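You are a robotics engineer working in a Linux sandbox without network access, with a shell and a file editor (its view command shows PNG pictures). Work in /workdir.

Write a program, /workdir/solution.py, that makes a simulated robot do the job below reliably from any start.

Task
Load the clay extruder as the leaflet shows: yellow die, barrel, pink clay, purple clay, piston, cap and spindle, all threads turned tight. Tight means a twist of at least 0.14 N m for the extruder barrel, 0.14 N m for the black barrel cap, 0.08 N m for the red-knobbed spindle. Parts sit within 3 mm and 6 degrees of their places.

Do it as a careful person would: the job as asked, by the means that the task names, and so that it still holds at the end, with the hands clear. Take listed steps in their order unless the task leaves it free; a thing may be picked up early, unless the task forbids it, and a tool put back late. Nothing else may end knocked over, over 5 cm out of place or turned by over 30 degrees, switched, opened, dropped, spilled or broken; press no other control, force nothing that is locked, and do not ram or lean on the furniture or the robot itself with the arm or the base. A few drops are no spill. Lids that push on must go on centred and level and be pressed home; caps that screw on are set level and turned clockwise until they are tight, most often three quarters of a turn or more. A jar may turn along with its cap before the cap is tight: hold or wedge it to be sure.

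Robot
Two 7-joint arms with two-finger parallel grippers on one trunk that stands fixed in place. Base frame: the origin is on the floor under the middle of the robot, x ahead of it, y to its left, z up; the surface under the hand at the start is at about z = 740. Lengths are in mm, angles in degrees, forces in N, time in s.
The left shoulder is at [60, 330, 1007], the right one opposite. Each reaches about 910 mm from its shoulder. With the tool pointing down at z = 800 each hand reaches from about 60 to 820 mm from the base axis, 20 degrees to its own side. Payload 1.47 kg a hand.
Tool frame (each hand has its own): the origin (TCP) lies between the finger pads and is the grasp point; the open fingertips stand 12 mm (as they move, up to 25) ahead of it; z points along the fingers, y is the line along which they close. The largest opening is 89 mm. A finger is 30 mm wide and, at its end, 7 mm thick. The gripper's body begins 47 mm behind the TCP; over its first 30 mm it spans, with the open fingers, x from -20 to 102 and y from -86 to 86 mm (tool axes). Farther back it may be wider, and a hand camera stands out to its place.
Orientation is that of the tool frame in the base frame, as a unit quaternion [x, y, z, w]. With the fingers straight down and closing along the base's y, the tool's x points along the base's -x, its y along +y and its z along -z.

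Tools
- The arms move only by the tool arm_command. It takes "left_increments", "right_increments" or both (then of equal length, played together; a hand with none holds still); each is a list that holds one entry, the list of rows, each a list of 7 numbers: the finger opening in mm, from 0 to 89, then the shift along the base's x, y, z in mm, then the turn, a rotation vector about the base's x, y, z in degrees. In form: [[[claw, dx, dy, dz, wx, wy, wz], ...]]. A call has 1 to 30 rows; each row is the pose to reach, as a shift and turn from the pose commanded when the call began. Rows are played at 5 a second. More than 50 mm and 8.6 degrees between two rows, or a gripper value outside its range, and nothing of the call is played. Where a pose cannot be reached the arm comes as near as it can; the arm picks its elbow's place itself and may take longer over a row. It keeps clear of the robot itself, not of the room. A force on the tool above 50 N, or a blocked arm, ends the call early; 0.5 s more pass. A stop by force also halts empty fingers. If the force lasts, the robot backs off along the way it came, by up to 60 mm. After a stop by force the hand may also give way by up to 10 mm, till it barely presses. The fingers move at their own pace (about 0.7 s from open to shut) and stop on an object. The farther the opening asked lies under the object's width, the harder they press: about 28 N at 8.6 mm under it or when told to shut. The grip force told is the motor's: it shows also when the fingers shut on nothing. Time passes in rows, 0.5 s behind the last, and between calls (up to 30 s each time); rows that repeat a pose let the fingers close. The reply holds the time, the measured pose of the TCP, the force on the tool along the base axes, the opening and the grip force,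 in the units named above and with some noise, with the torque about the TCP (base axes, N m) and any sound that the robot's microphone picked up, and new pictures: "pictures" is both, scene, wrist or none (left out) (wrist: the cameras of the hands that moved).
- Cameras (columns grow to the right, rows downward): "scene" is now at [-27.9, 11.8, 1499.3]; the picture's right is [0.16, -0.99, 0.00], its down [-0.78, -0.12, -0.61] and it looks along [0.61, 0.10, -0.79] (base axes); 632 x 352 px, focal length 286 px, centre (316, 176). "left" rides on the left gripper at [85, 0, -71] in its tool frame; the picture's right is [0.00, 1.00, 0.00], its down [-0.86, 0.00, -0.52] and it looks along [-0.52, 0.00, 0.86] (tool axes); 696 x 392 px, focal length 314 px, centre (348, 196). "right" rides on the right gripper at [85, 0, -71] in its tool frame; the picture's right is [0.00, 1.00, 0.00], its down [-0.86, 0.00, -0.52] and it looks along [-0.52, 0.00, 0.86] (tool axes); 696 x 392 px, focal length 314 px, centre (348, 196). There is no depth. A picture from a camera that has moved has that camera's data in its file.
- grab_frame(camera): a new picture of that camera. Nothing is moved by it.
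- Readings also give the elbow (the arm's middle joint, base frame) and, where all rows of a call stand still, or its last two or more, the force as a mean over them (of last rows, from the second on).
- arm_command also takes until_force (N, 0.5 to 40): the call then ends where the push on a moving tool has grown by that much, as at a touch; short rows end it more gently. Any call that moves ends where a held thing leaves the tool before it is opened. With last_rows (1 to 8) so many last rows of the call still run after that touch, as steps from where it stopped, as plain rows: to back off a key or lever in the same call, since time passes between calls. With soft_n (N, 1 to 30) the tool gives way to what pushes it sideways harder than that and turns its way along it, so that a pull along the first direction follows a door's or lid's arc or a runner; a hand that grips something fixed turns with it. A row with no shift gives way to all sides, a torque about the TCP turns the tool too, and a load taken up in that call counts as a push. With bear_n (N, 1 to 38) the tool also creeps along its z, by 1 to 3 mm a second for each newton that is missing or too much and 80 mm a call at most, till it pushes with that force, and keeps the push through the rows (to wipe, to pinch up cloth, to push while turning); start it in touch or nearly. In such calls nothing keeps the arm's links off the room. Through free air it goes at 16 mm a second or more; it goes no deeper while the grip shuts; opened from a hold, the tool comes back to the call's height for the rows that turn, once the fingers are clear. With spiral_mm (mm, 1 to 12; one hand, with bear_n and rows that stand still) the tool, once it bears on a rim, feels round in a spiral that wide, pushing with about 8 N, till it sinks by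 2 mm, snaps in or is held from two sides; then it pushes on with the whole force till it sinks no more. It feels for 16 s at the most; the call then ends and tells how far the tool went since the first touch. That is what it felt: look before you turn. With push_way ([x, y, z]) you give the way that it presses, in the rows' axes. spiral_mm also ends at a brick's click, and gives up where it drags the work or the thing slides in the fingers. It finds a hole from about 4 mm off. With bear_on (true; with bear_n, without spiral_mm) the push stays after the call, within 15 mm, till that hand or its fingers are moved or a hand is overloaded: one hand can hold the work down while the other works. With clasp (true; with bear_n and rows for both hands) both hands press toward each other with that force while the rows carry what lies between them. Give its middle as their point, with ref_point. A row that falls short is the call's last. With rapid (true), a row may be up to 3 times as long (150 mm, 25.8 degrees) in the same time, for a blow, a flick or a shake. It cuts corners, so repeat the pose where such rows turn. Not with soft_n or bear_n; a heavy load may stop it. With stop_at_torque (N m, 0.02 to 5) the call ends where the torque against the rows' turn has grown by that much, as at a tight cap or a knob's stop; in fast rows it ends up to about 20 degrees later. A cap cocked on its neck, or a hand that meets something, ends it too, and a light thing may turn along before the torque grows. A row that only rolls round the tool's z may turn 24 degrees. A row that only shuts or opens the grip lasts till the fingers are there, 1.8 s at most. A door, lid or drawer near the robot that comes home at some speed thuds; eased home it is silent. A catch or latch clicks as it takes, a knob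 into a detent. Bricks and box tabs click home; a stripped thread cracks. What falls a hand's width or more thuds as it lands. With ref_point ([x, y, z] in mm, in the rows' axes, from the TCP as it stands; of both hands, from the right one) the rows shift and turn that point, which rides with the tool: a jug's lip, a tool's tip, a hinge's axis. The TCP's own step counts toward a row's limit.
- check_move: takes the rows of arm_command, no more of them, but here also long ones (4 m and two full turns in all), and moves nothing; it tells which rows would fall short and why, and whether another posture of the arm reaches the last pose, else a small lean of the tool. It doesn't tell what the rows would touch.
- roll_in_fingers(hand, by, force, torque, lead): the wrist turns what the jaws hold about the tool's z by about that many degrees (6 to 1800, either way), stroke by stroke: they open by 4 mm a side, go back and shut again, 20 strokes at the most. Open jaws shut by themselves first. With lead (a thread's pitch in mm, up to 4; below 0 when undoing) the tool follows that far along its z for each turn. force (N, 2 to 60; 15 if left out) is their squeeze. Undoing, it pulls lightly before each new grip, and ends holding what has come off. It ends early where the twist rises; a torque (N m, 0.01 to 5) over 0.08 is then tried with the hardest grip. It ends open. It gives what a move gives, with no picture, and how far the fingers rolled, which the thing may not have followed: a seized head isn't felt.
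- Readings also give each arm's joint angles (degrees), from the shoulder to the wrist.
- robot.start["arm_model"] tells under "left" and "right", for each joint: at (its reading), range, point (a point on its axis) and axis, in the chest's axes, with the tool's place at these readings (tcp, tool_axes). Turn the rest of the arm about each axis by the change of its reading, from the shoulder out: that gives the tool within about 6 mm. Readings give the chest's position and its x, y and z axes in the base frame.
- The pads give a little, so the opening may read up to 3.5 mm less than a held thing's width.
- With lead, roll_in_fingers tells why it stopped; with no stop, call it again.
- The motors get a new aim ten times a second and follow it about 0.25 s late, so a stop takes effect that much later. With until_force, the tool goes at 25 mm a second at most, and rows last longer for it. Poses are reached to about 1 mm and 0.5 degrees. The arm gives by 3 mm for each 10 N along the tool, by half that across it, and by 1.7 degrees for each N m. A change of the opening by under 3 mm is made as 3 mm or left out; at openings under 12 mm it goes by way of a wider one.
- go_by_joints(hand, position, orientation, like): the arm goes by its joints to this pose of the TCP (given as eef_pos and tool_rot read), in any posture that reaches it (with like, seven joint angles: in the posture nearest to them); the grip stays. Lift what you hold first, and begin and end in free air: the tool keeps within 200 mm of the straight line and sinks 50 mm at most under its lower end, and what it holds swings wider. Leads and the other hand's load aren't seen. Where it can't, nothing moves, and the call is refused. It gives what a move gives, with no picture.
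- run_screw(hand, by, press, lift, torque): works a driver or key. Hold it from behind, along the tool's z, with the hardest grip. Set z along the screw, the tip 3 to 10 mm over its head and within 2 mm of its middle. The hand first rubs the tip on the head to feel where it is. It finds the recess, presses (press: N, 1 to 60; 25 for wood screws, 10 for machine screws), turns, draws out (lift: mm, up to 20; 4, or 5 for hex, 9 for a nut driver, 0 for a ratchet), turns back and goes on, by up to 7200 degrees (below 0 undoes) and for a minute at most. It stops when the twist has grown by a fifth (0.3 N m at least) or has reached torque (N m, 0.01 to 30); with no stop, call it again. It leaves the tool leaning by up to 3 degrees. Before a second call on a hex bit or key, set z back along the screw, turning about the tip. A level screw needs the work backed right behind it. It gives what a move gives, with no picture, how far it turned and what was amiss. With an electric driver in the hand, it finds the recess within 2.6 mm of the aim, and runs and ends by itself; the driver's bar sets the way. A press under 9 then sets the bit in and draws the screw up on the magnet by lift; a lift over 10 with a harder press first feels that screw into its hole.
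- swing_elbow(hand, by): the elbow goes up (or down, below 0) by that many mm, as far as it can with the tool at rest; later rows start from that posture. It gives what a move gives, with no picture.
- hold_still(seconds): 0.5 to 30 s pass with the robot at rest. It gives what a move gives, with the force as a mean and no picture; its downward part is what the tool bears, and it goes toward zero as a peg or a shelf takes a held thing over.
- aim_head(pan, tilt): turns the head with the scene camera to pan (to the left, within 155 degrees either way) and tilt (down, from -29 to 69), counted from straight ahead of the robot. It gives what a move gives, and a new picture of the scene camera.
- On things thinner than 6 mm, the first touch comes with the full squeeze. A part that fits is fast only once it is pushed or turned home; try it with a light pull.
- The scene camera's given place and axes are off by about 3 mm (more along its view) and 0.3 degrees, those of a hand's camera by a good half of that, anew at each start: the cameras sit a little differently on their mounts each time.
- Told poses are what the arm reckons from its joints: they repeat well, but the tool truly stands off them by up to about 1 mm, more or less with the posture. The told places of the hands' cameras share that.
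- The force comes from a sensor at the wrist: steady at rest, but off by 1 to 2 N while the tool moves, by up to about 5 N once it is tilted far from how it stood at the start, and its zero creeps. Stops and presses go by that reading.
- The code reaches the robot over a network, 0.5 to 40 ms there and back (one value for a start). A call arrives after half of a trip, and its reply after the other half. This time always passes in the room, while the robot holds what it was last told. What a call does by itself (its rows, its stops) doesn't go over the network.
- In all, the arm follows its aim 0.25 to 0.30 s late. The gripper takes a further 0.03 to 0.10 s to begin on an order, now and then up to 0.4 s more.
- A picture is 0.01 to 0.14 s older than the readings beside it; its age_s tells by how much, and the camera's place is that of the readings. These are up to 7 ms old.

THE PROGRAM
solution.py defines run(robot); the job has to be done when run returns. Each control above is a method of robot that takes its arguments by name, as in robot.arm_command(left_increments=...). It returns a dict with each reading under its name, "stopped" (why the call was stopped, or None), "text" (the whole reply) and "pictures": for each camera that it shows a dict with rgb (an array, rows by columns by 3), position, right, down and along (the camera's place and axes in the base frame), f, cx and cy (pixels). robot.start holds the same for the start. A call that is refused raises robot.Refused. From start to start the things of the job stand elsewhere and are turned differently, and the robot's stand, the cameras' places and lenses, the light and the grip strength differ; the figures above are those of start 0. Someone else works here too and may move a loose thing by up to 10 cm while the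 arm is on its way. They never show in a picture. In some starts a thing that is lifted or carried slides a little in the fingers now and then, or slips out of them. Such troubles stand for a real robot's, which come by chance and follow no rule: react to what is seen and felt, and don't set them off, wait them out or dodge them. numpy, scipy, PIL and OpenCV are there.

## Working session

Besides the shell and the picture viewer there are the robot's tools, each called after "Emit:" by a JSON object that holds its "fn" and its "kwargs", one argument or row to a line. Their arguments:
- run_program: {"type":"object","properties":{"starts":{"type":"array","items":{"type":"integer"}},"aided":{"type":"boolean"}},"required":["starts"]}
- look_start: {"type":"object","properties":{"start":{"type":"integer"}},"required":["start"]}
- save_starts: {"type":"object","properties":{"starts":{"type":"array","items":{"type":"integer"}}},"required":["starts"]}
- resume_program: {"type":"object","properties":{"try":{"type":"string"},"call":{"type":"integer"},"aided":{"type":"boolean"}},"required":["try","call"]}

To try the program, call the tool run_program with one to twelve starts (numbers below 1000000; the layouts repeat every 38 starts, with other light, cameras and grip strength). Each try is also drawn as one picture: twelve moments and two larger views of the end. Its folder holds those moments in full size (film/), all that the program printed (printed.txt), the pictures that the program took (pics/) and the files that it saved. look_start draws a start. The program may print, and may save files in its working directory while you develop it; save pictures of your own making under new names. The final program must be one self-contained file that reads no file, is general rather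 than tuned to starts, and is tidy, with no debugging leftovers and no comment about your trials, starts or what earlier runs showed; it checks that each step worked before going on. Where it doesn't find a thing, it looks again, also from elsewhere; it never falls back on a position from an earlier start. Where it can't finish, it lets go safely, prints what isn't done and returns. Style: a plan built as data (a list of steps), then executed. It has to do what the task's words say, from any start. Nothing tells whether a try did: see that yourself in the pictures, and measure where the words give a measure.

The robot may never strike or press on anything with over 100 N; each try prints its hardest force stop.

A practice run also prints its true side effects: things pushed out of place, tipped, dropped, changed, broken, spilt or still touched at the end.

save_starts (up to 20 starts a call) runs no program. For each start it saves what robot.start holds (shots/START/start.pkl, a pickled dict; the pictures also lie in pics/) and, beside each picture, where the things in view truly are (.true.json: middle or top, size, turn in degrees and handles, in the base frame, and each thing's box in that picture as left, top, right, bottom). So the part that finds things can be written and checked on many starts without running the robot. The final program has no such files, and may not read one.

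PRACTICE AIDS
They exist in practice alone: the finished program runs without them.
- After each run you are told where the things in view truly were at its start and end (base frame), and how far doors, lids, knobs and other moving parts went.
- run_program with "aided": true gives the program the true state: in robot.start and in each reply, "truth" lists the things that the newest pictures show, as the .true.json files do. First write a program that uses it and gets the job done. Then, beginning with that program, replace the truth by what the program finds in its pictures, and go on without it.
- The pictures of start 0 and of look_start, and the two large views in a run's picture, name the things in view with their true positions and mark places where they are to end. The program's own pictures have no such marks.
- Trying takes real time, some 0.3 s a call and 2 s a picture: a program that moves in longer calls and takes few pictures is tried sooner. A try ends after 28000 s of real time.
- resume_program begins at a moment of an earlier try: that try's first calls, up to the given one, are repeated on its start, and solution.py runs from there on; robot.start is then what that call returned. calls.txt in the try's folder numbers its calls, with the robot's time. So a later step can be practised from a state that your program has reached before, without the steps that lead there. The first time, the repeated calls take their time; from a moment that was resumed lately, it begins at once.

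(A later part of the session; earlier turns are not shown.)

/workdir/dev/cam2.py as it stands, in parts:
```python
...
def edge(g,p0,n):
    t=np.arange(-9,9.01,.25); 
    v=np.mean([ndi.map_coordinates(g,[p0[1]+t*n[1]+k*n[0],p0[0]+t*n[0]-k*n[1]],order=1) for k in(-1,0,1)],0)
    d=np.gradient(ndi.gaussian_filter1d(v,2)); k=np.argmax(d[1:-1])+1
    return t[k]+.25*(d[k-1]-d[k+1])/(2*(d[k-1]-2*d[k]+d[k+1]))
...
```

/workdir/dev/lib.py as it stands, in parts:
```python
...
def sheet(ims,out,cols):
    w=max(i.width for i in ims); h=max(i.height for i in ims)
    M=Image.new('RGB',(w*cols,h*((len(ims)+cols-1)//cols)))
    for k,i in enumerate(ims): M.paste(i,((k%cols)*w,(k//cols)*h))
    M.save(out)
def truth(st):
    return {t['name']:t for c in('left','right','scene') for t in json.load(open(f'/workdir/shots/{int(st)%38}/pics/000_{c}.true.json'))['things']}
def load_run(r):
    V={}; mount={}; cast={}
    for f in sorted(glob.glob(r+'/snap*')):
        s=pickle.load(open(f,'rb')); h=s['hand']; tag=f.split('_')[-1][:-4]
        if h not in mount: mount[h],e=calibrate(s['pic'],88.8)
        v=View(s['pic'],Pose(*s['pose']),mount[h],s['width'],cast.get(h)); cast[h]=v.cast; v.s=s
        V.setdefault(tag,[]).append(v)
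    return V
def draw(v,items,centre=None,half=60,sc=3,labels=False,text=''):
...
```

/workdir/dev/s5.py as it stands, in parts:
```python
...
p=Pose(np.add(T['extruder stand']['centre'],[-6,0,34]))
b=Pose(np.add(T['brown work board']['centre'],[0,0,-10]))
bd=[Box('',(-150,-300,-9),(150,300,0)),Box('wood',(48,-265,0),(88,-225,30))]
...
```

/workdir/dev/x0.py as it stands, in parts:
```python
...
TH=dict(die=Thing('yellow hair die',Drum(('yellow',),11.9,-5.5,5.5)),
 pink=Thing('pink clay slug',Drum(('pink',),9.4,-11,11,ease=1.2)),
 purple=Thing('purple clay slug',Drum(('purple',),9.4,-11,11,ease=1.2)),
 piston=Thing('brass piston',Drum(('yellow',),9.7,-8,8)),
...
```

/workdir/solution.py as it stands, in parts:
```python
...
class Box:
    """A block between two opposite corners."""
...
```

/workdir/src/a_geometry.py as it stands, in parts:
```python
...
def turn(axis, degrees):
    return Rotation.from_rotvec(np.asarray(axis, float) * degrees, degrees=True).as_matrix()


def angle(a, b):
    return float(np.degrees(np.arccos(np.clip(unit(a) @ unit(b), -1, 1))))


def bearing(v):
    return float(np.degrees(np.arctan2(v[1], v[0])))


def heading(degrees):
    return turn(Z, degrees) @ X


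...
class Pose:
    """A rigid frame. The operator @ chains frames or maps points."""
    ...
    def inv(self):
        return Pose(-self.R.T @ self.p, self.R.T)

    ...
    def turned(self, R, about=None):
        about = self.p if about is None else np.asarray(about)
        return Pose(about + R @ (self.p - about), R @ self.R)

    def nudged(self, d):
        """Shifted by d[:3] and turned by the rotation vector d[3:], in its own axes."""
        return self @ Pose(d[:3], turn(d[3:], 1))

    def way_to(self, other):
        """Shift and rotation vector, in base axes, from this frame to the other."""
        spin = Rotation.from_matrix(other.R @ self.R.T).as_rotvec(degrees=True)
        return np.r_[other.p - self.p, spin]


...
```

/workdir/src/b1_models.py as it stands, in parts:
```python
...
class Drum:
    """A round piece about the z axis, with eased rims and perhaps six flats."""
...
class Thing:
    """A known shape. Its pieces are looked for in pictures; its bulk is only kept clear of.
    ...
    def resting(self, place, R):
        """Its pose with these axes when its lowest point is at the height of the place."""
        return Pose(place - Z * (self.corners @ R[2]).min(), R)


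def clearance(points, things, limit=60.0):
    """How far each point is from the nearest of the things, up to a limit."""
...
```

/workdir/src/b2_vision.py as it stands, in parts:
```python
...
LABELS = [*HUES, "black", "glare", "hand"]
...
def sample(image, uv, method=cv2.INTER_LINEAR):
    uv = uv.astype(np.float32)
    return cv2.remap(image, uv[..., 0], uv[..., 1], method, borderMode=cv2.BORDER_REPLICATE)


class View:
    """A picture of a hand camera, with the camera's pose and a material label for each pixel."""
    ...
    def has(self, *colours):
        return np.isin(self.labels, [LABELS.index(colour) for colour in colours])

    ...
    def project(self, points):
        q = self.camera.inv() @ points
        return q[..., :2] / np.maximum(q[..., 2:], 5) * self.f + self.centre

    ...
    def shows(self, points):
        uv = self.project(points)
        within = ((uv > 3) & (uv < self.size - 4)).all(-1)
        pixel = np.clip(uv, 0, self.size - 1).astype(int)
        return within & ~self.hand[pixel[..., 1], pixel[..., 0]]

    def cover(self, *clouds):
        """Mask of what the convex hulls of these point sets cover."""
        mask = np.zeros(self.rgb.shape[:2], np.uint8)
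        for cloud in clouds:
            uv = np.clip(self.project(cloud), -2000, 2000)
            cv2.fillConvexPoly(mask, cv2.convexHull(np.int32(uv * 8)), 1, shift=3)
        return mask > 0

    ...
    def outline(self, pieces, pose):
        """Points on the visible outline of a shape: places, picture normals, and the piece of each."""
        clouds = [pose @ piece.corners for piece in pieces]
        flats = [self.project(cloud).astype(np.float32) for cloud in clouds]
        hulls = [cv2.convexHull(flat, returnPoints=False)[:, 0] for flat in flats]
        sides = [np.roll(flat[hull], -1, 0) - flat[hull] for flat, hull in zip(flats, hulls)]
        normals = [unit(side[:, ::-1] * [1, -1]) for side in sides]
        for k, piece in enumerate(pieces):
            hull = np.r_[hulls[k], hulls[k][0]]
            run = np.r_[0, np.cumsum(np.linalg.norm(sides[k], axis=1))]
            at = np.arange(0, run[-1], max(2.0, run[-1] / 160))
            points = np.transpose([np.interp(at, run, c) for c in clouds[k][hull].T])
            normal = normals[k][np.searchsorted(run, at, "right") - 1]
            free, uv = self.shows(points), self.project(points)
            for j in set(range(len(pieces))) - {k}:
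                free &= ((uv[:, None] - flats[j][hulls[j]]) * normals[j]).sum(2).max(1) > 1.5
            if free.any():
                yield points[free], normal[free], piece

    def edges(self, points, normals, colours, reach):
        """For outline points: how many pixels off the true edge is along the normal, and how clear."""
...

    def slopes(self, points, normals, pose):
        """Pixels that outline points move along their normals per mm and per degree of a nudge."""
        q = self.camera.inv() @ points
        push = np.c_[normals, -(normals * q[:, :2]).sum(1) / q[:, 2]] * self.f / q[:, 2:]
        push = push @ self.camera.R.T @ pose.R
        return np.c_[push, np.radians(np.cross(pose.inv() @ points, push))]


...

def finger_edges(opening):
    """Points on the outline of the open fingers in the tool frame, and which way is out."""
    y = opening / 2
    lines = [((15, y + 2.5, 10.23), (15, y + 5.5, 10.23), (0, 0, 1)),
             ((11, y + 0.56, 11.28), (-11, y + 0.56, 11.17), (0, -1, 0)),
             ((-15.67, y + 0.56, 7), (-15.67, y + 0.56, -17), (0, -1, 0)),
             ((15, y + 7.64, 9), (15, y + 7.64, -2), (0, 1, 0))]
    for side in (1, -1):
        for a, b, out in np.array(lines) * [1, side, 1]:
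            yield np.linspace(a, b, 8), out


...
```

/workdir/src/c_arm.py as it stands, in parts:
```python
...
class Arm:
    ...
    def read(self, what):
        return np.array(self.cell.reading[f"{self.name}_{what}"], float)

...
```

View /workdir/v/s2.png

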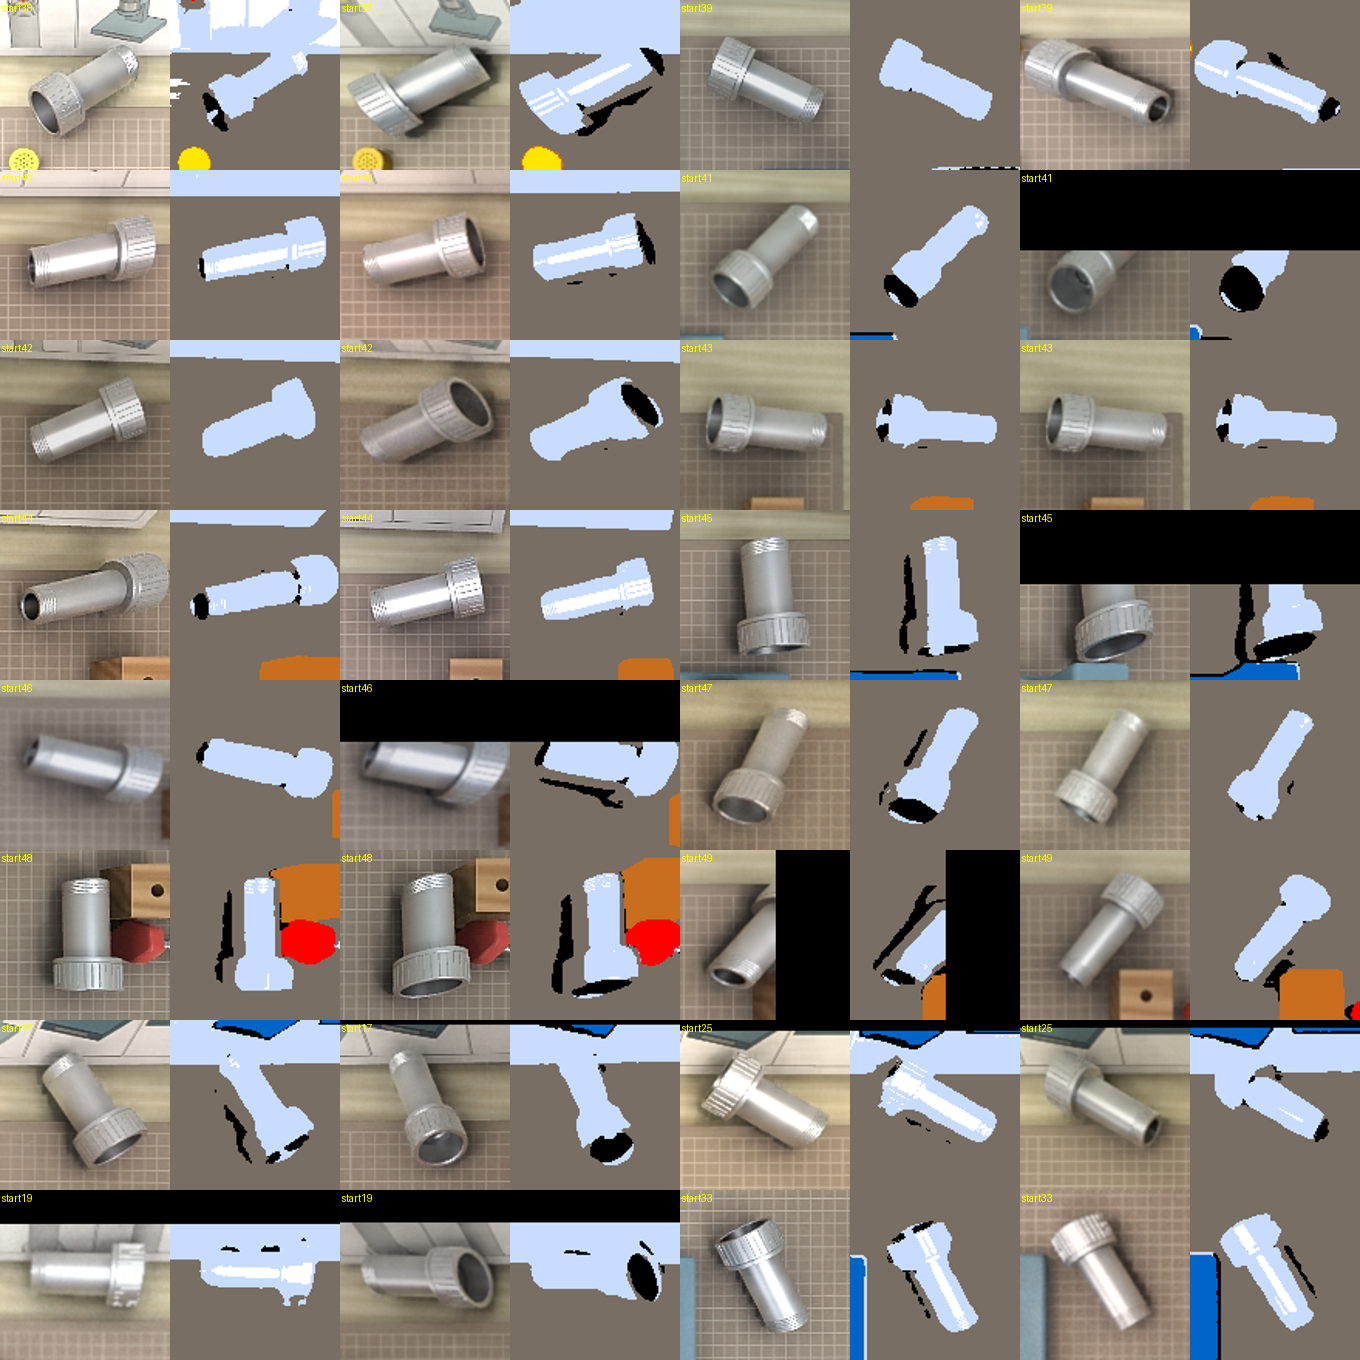

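```bash
cd /workdir && python - <<'E'
s=open('/workdir/src/b2_vision.py').read()
a=s.index('    def slopes('); b=s.index('def finger_edges')
s=s[:a]+'''    def slopes(self, points, normals, centre):
        """Pixels that outline points move along their normals per mm and per degree about a centre."""
        q = self.camera.inv() @ points
        push = np.c_[normals, -(normals * q[:, :2]).sum(1) / q[:, 2]] * self.f / q[:, 2:]
        push = push @ self.camera.R.T
        return np.c_[push, np.radians(np.cross(points - centre, push))]


def fit(pieces, pose, views, freedom, axes=np.eye(3), reaches=(8, 6, 4, 3, 2, 2)):
    """Fit a shape's outline to the pictures. Returns its pose and a quality from 0 to 1.

    freedom is how far it may stray: mm along and degrees about each of the axes.
    """
    frame = np.kron(np.eye(2), axes)
    stiffness = frame / np.maximum(freedom, 1e-3) ** 2 @ frame.T
    anchor, quality = pose, 0.0
    for reach in reaches:
        found = [(view.slopes(points, normals, pose.p), *view.edges(points, normals, piece.colours, reach))
                 for view in views for points, normals, piece in view.outline(pieces, pose)]
        if not found:
            return pose, 0.0
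        slope, off, clarity = map(np.concatenate, zip(*found))
        step = np.zeros(6)
        for scale in (reach, reach / 2, reach / 3):
            weight = clarity / (1 + ((off - slope @ step) / scale) ** 2) ** 2
            step = np.linalg.solve(slope.T * weight @ slope + stiffness,
                                   slope.T * weight @ off + stiffness @ pose.way_to(anchor))
        pose = pose.moved(step)
        hits = np.minimum(clarity / 0.5, 1) * np.exp(-(off - slope @ step) ** 2 / 1.5)
        quality = hits.sum() / max(len(hits), 30)
    return pose, float(quality)


'''+s[b:]
s=s.replace('''        for k, piece in enumerate(pieces):
            hull =''','''        for k, piece in enumerate(pieces):
            hull =''')
s=s.replace('''        clouds = [pose @ piece.corners for piece in pieces]
        flats =''','''        clouds = [pose @ piece.corners for piece in pieces]
        if not any(self.shows(cloud).any() for cloud in clouds) and len(clouds[0]) > 8:
            return
        flats =''')
open('/workdir/src/b2_vision.py','w').write(s)
s=open('/workdir/src/a_geometry.py').read()
s=s.replace('''    def way_to(self, other):''','''    def moved(self, way):
        """Shifted by way[:3] and turned by the rotation vector way[3:], in base axes."""
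        return Pose(self.p + way[:3], turn(way[3:], 1) @ self.R)

    def way_to(self, other):''')
open('/workdir/src/a_geometry.py','w').write(s)
E
cat > src/b3_scene.py <<'E'

# --------------------------------------------------------------------- scene

TABLE_HEIGHT = 740.0
CELL = 2.0
MAP = np.stack(np.meshgrid(np.arange(280, 1000, CELL), np.arange(-620, 620, CELL), indexing="ij"), -1)


class Overhead:
    """Some views laid over a level map of the work top, leaving out where certain things stand."""

    def __init__(self, views, height, without=()):
        self.views = views
        points = np.dstack([MAP, np.full(MAP.shape[:2], height)])
        free = clearance(points, without, 1.0) > 0
        self.pixels = [view.project(points) for view in views]
        self.seen = [view.shows(points) & free for view in views]

    def mean(self, image_of):
        total = sum(sample(np.float32(image_of(view)), uv) * seen
                    for view, uv, seen in zip(self.views, self.pixels, self.seen))
        return np.float32(total / np.maximum(sum(self.seen), 1))

    def colours(self, pieces):
        return [self.mean(lambda view: np.maximum(view.has(*piece.colours), 0.5 * view.has("glare")))
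                for piece in pieces]

    def matches(self, pieces, maps, attitudes, count):
        """The best (attitude, place) pairs: the footprint is filled on the maps, its surround is not."""
        filled = np.argwhere(maps[0] > 0.3)
        if not len(filled):
            return []
        pad = int(2 * max(abs(piece.corners).max() for piece in pieces) / CELL)
        window = tuple(map(slice, np.maximum(filled.min(0) - pad, 0), filled.max(0) + pad))
        seen = np.float32(np.any(self.seen, 0))

        def share(image, mask):
            inside, known = (cv2.filter2D(layer[window], -1, np.float32(mask / mask.sum()),
                                          borderType=cv2.BORDER_CONSTANT) for layer in (image, seen))
            return inside / np.maximum(known, 0.6)

        found, best = [], []
        for R in attitudes:
            masks, band = footprints(pieces, R)
            merit = (np.mean([share(image, mask) for image, mask in zip(maps, masks)], 0)
                     - 0.7 * share(np.max(maps, 0), band))
            peaks = (merit == cv2.dilate(merit, np.ones((13, 13)))) & (merit > 0.2)
            found += [(value, R, place) for value, place in zip(merit[peaks], MAP[window][peaks])]
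        for value, R, place in sorted(found, key=lambda item: -item[0]):
            if sum(np.linalg.norm(place - other) < 20 for _, other in best) < 2:
                best.append((R, place))
            if len(best) == count:
                break
        return best


def footprints(pieces, R):
    """Map masks of the turned pieces as seen from above, and of a band round them all."""
    flats = [piece.corners @ R[:2].T / CELL for piece in pieces]
    middle = int(max(abs(flat).max() for flat in flats)) + 5
    masks = np.zeros((len(pieces), 2 * middle + 1, 2 * middle + 1), np.uint8)
    for mask, flat in zip(masks, flats):
        cv2.fillConvexPoly(mask, cv2.convexHull(np.int32((flat[:, ::-1] + middle) * 8)), 1, shift=3)
    whole = masks.any(0)
    return masks, ndimage.binary_dilation(whole, iterations=4) & ~whole


def rated_fit(pieces, pose, views, freedom, **options):
    """A fit whose quality also counts how much of the shape has the right colours."""
    pose, quality = fit(pieces, pose, views, freedom, **options)
    right = np.concatenate([view.has(*piece.colours, "glare")[view.cover(pose @ piece.corners) & ~view.hand]
                            for view in views for piece in pieces])
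    return pose, quality * min(1.0, right.sum() / (0.7 * len(right) + 20))


def best_fit(fits):
    return max(fits, key=lambda pair: pair[1], default=(None, 0.0))


class Scene:
    """The things on the table, and where they were last seen."""

    def __init__(self):
        self.table = Thing("table", [Box("", (-3000, -3000, -100), (3000, 3000, 0))],
                           pose=Pose(Z * TABLE_HEIGHT))
        self.board = Thing("work board", [Box("", (-150, -300, -9), (150, 300, 0))],
                           [Box("", (35, -255, 0), (75, -215, 30))])
        self.leaflet = Thing("leaflet", [Box("steel glare", (0, -210, 0), (2, 210, 286))],
                             [Box("", (0, -210, 0), (150, 210, 286))])
        self.stand = Thing("stand", [Box("blue", (-50, -62, -68), (62, 62, -58)),
                                     Drum("steel glare", 16.5, -12, 0, ease=0.3)],
                           [Drum("", 24, -24, -12), Box("", (0, -21, -58), (52, 21, -12))])
        self.parts = {part.name: part for part in (
            Thing("yellow die", [Drum("yellow", 11.9, -5.5, 5.5)], rests=(0, 90)),
            Thing("barrel", [Drum("steel", 14.4, -17.8, 42), Drum("steel", 21.4, -42, -22.4),
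                             Drum("steel", 20.4, -22.4, -17.8)], rests=(96, 0, 180)),
            Thing("pink clay", [Drum("pink", 9.4, -11, 11, ease=1.2)], rests=(0, 90)),
            Thing("purple clay", [Drum("purple", 9.4, -11, 11, ease=1.2)], rests=(0, 90)),
            Thing("piston", [Drum("yellow", 9.7, -8, 8)], rests=(0, 90)),
            Thing("cap", [Drum("black", 19.2, -9.5, 9.5)], rests=(0, 90)),
            Thing("spindle", [Drum("red", 17, 20.3, 34, ease=1.6, flats=2.2),
                              Drum("steel black glare", 3.0, -33.5, 15.5)],
                  [Drum("", 7.5, 15.5, 20.3)], rests=(77, 180)),
            Thing("green die", [Drum("green", 11.9, -5.5, 5.5)]),
            Thing("red die", [Drum("red", 11.9, -5.5, 5.5)]))}

    def ground(self, place):
        """The point of the table, the board or the stand's plate that is under a place."""
        heights = [TABLE_HEIGHT]
        for thing in (self.board, self.stand):
            plate, local = thing.pieces[0], thing.pose.inv() @ np.r_[place[:2], 0]
            if (plate.low < local)[:2].all() and (local < plate.high)[:2].all():
                heights.append(thing.pose.p[2] + plate.high[2])
        return np.r_[place[:2], max(heights)]

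    def near_edge(self, place, reach):
        return len({round(self.ground(place + reach * heading(way))[2]) for way in range(0, 360, 45)}) > 1

    def find_fixtures(self, views):
        """Find the board, the stand and the leaflet, which all face the robot more or less."""
        above = Overhead(views, TABLE_HEIGHT + 10)
        facing = [turn(Z, yaw) for yaw in (-8, -4, 0, 4, 8)]
        for thing, key, maps, height, lean in (
                (self.board, self.board.pieces, [above.mean(View.shade)], 0, 0),
                (self.stand, self.stand.pieces[:1], above.colours(self.stand.pieces[:1]), 9, 0),
                (self.leaflet, [Box("", (0, -210, 0), (30, 210, 0))], above.colours(self.leaflet.pieces), 0, 22)):
            rise = Z * (TABLE_HEIGHT + height - thing.pieces[0].low[2])
            pose, quality = best_fit(
                fit(thing.pieces, Pose(rise + [*place, 0], R @ turn(Y, lean)), views,
                    [10, 20, 0, 0, 0, 4], reaches=(14, 10, 6, 4, 3, 2))
                for R, place in above.matches(key, maps, facing, 4))
            thing.quality = quality
            if quality > 0.3:
                thing.pose = pose

    def settle(self, part, guess, views):
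        """Fit a part that is about at the guess: resting on a flat top, or leaning at an edge."""
        level = abs(guess.z[2]) > 0.99
        axes = turn(Z, bearing(guess.z))
        rolls = (0, 30) if part.name == "spindle" else (0,)
        pose, quality = best_fit(rated_fit(part.pieces, guess.nudged([0, 0, 0, 0, 0, roll]), views,
                                           [8, 8, 0.3, 20 * (not level), 0, 20], axes=axes) for roll in rolls)
        fits = [(pose, quality + 0.05)]
        if quality > 0.15 and self.near_edge(pose.p, part.size + 3):
            leans = [25 * heading(way) for way in range(0, 360, 90)] if level else [0 * X, 9 * axes[:, 1], -9 * axes[:, 1]]
            for lean in leans:
                loose, quality = rated_fit(part.pieces, pose.turned(turn(lean, 1)), views, [6, 6, 6, 20, 20, 20])
                gap = clearance(loose @ part.corners, [self.table, self.board, self.stand]).min()
                fits.append((loose, quality - 0.04 * max(0, abs(gap) - 1.5)))
        return best_fit(fits)

    def candidates(self, part, above):
        maps, found = above.colours(part.pieces), []
        for tilt in part.rests:
            ways = range(0, 360 if part.size > 30 else 180, 15) if tilt % 180 else [0]
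            found += above.matches(part.pieces, maps, [turn(Z, way) @ turn(Y, tilt) for way in ways], 4 if tilt == part.rests[0] else 3)
        return [self.settle(part, part.resting(self.ground(place), R), above.views) for R, place in found]

    def prepare(self, view):
        """Keep the leaflet's white paper from counting as steel."""
        paper = view.cover(self.leaflet.pose @ self.leaflet.pieces[0].corners) & view.has("steel")
        view.labels[paper] = LABELS.index("glare")
E
cat > dev/f1.py <<'E'
exec(open('/workdir/dev/lib.py').read())
import sys
NAME={'yellow die':'yellow hair die','barrel':'extruder barrel','pink clay':'pink clay slug','purple clay':'purple clay slug','piston':'brass piston','cap':'black barrel cap','spindle':'red-knobbed spindle','green die':'green rope die','red die':'red ribbon die'}
for r in sys.argv[1:]:
    V=load_run(r); vs=V['survey']; T=truth(r.split('start')[1])
    for v in vs:
        for t in v.s['truth'] or []: T[t['name']]=t
    S=Scene(); t0=time.time(); S.find_fixtures(vs)
    b=np.array(T['brown work board']['centre'])
    print(r,'board %.2f'%S.board.quality,(S.board.pose.p-b)[:2],'stand %.2f'%S.stand.quality,(S.stand.pose.p-b)[:2],'leaf %.2f'%S.leaflet.quality,(S.leaflet.pose.p+heading(bearing(S.leaflet.pose.x))*96.5-T.get('extruder leaflet',{'centre':b})['centre'])[:2])
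    for v in vs: S.prepare(v)
    ab=Overhead(vs,760,[S.leaflet]); line=''
    for n,p in S.parts.items():
        C=sorted(S.candidates(p,ab),key=lambda f:-f[1]); t=T.get(NAME[n])
        if not t: continue
        good=[c for c in C if np.linalg.norm(c[0].p-t['centre'])<8]; bad=[c for c in C if np.linalg.norm(c[0].p-t['centre'])>20]
        if good:
            e=np.linalg.norm(good[0][0].p-t['centre']); dt=angle(good[0][0].z,Z); dt=min(abs(dt-t['tilt']),abs(180-dt-t['tilt']) if p.size<30 else 99)
            line+=' %s %.2f%s/%s'%(n[:3],good[0][1],'(!e%.0f t%.0f)'%(e,dt) if e>2.5 or dt>5 else '','%.2f'%bad[0][1] if bad else '-')
        else: line+=' %s MISSED/%s'%(n[:3],'%.2f'%bad[0][1] if bad else '-')
    print(line,'%.0fs'%(time.time()-t0))
E
(python dev/f1.py runs/027_start3* runs/027_start4[0-3] runs/007_start17 runs/007_start25 runs/006_start19 > v/a.txt &  python dev/f1.py runs/027_start4[4-9] runs/007_start33 runs/007_start36 runs/007_start24 runs/007_start20 > v/b.txt; wait); cat v/a.txt v/b.txt
```

```text
runs/027_start38 board 0.72 [-0.35 -1.22] stand 0.64 [-19.98  -0.44] leaf 0.72 [ 2.41 -0.  ]
 yel 0.79/0.45 bar MISSED/0.54 pin 0.82/0.37 pur 0.76/0.37 pis 0.74/0.68 cap 0.88/0.41 spi 0.61(!e4 t0)/0.44 gre 0.80/0.40 red 0.88/0.52 9s
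runs/027_start39 board 0.63 [-0.69 -1.02] stand 0.54 [-20.42  -0.02] leaf 0.80 [2.16 0.57]
 yel 0.84/0.50 bar 0.73/0.36 pin 0.97/0.37 pur 0.95/0.37 pis 0.69/0.68 cap 0.98/0.38 spi 0.70/0.48 gre 0.92/0.47 red 0.93/0.47 12s
runs/027_start40 board 0.49 [-1.74  0.76] stand 0.48 [-20.     1.28] leaf 0.52 [1.39 0.41]
 yel 0.61/0.46 bar 0.49(!e8 t22)/0.43 pin 0.96/0.42 pur 0.72/0.42 pis 0.67/0.60 cap 1.03/0.44 spi 0.54(!e3 t5)/0.47 gre 0.68/0.44 red 0.72/0.44 10s
runs/027_start41 board 0.62 [-0.17  0.17] stand 0.61 [-20.18   0.96] leaf 0.84 [ 2.11 -0.09]
 yel 0.89/0.49 bar MISSED/0.44 pin 0.94/0.40 pur 0.91/0.41 pis 0.77/0.65 cap 0.98/0.45 spi 0.81/0.41 gre 0.87/0.39 red 0.89/0.39 8s
runs/027_start42 board 0.59 [-0.33 -0.18] stand 0.61 [-20.1   -0.21] leaf 0.80 [ 2.32 -0.55]
 yel 0.87/0.63 bar 0.85/0.55 pin 0.90/0.56 pur 0.87/0.56 pis 0.56(!e3 t90)/0.63 cap 0.88/0.39 spi 0.81/0.48 gre 0.90/0.48 red 0.92/0.51 7s
runs/027_start43 board 0.58 [-0.69  0.32] stand 0.58 [-19.84  -0.19] leaf 0.66 [2.43 0.28]
 yel 0.77/0.54 bar MISSED/0.63 pin 0.85/0.45 pur 0.82/0.44 pis 0.68/0.81 cap 0.94/0.34 spi 0.78/0.40 gre 0.84/0.37 red 0.83/0.39 12s
runs/007_start17 board 0.64 [-0.41 -0.05] stand 0.71 [-20.7    0.21] leaf 0.70 [ 2.2  -1.73]
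 yel 0.88/0.70 bar 0.70/0.54 pin 0.96/0.45 pur 0.95/0.45 pis 0.80/0.64 cap 0.97/0.58 spi 0.70(!e5 t3)/0.44 gre 0.80/0.38 red 0.75/0.44 7s
runs/007_start25 board 0.74 [-0.03  0.01] stand 0.76 [-20.43   0.56] leaf 0.77 [2.63 0.32]
 yel 0.95/0.59 bar 0.67/0.48 pin 0.95/0.46 pur 0.30/0.46 pis 0.81/0.69 cap 0.95/0.55 spi 0.80/0.44 gre 0.97/0.37 red 0.95/0.44 8s
runs/006_start19 board 0.59 [ 0.37 -0.24] stand 0.69 [-19.58  -0.24] leaf 0.53 [2.45 1.2 ]
 yel 0.90/0.49 bar 0.68/0.43 pin 0.95/0.47 pur 0.83/0.47 pis 0.68/0.65 cap 0.89/0.55 spi 0.85/0.40 gre 0.83/0.34 red 0.81/0.62 7s
runs/027_start44 board 0.63 [ 0.17 -0.67] stand 0.63 [-19.8   -0.14] leaf 0.70 [ 2.76 -0.91]
 yel 0.93/0.51 bar 0.67/0.58 pin 0.93/0.48 pur 0.92/0.48 pis 0.69/0.70 cap 0.93/0.35 spi 0.64/0.40 gre 0.90/0.38 red 0.95/0.45 9s
runs/027_start45 board 0.65 [-0.62  0.66] stand 0.53 [-20.49  -0.14] leaf 0.71 [ 2.3  -0.76]
 yel 0.63/0.50 bar MISSED/0.46 pin 0.84/0.42 pur 0.85/0.49 pis 0.78/0.70 cap 0.93/0.32 spi 0.82/0.41 gre 0.75/0.41 red 0.75/0.46 9s
runs/027_start46 board 0.61 [-0.25  0.58] stand 0.50 [-20.21   0.99] leaf 0.78 [2.65 0.95]
 yel 0.80(!e4 t10)/0.55 bar 0.63/0.51 pin 0.90/0.50 pur 0.83/0.50 pis 0.76/0.69 cap 0.80/0.40 spi 0.74/0.41 gre 0.77/0.41 red 0.68/0.45 7s
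runs/027_start47 board 0.36 [42.81  2.19] stand 0.59 [-19.69   0.49] leaf 0.70 [2.75 0.4 ]
 yel 0.55(!e3 t41)/0.46 bar 0.66/0.66 pin MISSED/0.40 pur 0.95/0.46 pis 0.86/0.50 cap 0.67(!e1 t51)/0.40 spi 0.76/0.58 gre 0.87/0.41 red 0.84/0.45 9s
runs/027_start48 board 0.53 [ 0.33 -0.27] stand 0.61 [-20.08  -0.6 ] leaf 0.75 [ 2.36 -0.82]
 yel 0.89/0.54 bar MISSED/0.38 pin 0.84/0.47 pur 0.91/0.47 pis 0.78/0.71 cap 0.86/0.37 spi 0.82/0.41 gre 0.89/0.36 red 0.89/0.39 7s
runs/027_start49 board 0.59 [ 0.75 -0.05] stand 0.59 [-19.51  -0.52] leaf 0.80 [ 3.09 -0.29]
 yel 0.82(!e3 t18)/0.40 bar 0.59(!e6 t2)/0.77 pin 0.82/0.39 pur 0.79/0.48 pis 0.53/0.91 cap 0.85/0.36 spi 0.81/0.38 gre 0.81/0.40 red 0.80/0.50 8s
runs/007_start33 board 0.57 [-0.95  0.36] stand 0.70 [-20.75  -0.23] leaf 0.79 [ 1.33 -0.9 ]
 yel 0.83/0.63 bar 0.66/0.40 pin 0.89/0.47 pur 0.95/0.47 pis 0.76/0.73 cap 0.92/0.40 spi 0.81/0.44 gre 0.98/0.57 red 0.94/0.57 6sTraceback (most recent call last):
  File "/workdir/dev/f1.py", line 10, in <module>
    print(r,'board %.2f'%S.board.quality,(S.board.pose.p-b)[:2],'stand %.2f'%S.stand.quality,(S.stand.pose.p-b)[:2],'leaf %.2f'%S.leaflet.quality,(S.leaflet.pose.p+heading(bearing(S.leaflet.pose.x))*96.5-T.get('extruder leaflet',{'centre':b})['centre'])[:2])
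                                                                                                                                                   ^^^^^^^^^^^^^^^^
AttributeError: 'NoneType' object has no attribute 'p'
```

```bash
cd /workdir && cat > dev/s7.py <<'E'
exec(open('/workdir/dev/lib.py').read())
import sys
ims=[]
for r in sys.argv[2:]:
    V=load_run(r); vs=V['survey']; T=truth(r.split('start')[1]); c=np.array(T['extruder barrel']['centre'])
    S=Scene(); S.find_fixtures(vs)
    for v in vs: S.prepare(v)
    ab=Overhead(vs,760,[S.leaflet]); p=S.parts['barrel']; maps=ab.colours(p.pieces)
    found=ab.matches(p.pieces,maps,[turn(Z,w)@turn(Y,96) for w in range(0,360,15)],4)
    i,j=((c[:2]-MAP[0,0])/CELL).astype(int)
    ims.append(Image.fromarray((maps[0][i+40:i-40:-1,j+40:j-40:-1]*255).astype('uint8')).convert('RGB').resize((170,170)))
    v=[v for v in vs if v.shows(c[None])[0]][-1]; v=max([v for v in vs if v.shows(c[None])[0]],key=lambda v:-np.linalg.norm(v.project(c)-v.centre))
    for R,pl in (found*4)[:3]:
        g=p.resting(S.ground(pl),R); f,q=S.settle(p,g,vs)
        ims+=[draw(v,[(p.pieces,g)],g.p,half=55,sc=1.55,text=r[-7:]),draw(v,[(p.pieces,f)],g.p,half=55,sc=1.55,text='%.2f'%q)]
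    ab=Overhead(vs,750); h=ab.mean(lambda v:np.clip((v.hue[...,0]+v.hue[...,1])/0.25+.5,0,1))
    ims.append(Image.fromarray((h[::-1,::-1]*255).astype('uint8')).convert('RGB').resize((170,170)))
sheet(ims,'v/s2.png',8)
E
python dev/s7.py x runs/027_start38 runs/027_start4[0135789]
```

```text
(no output)
```

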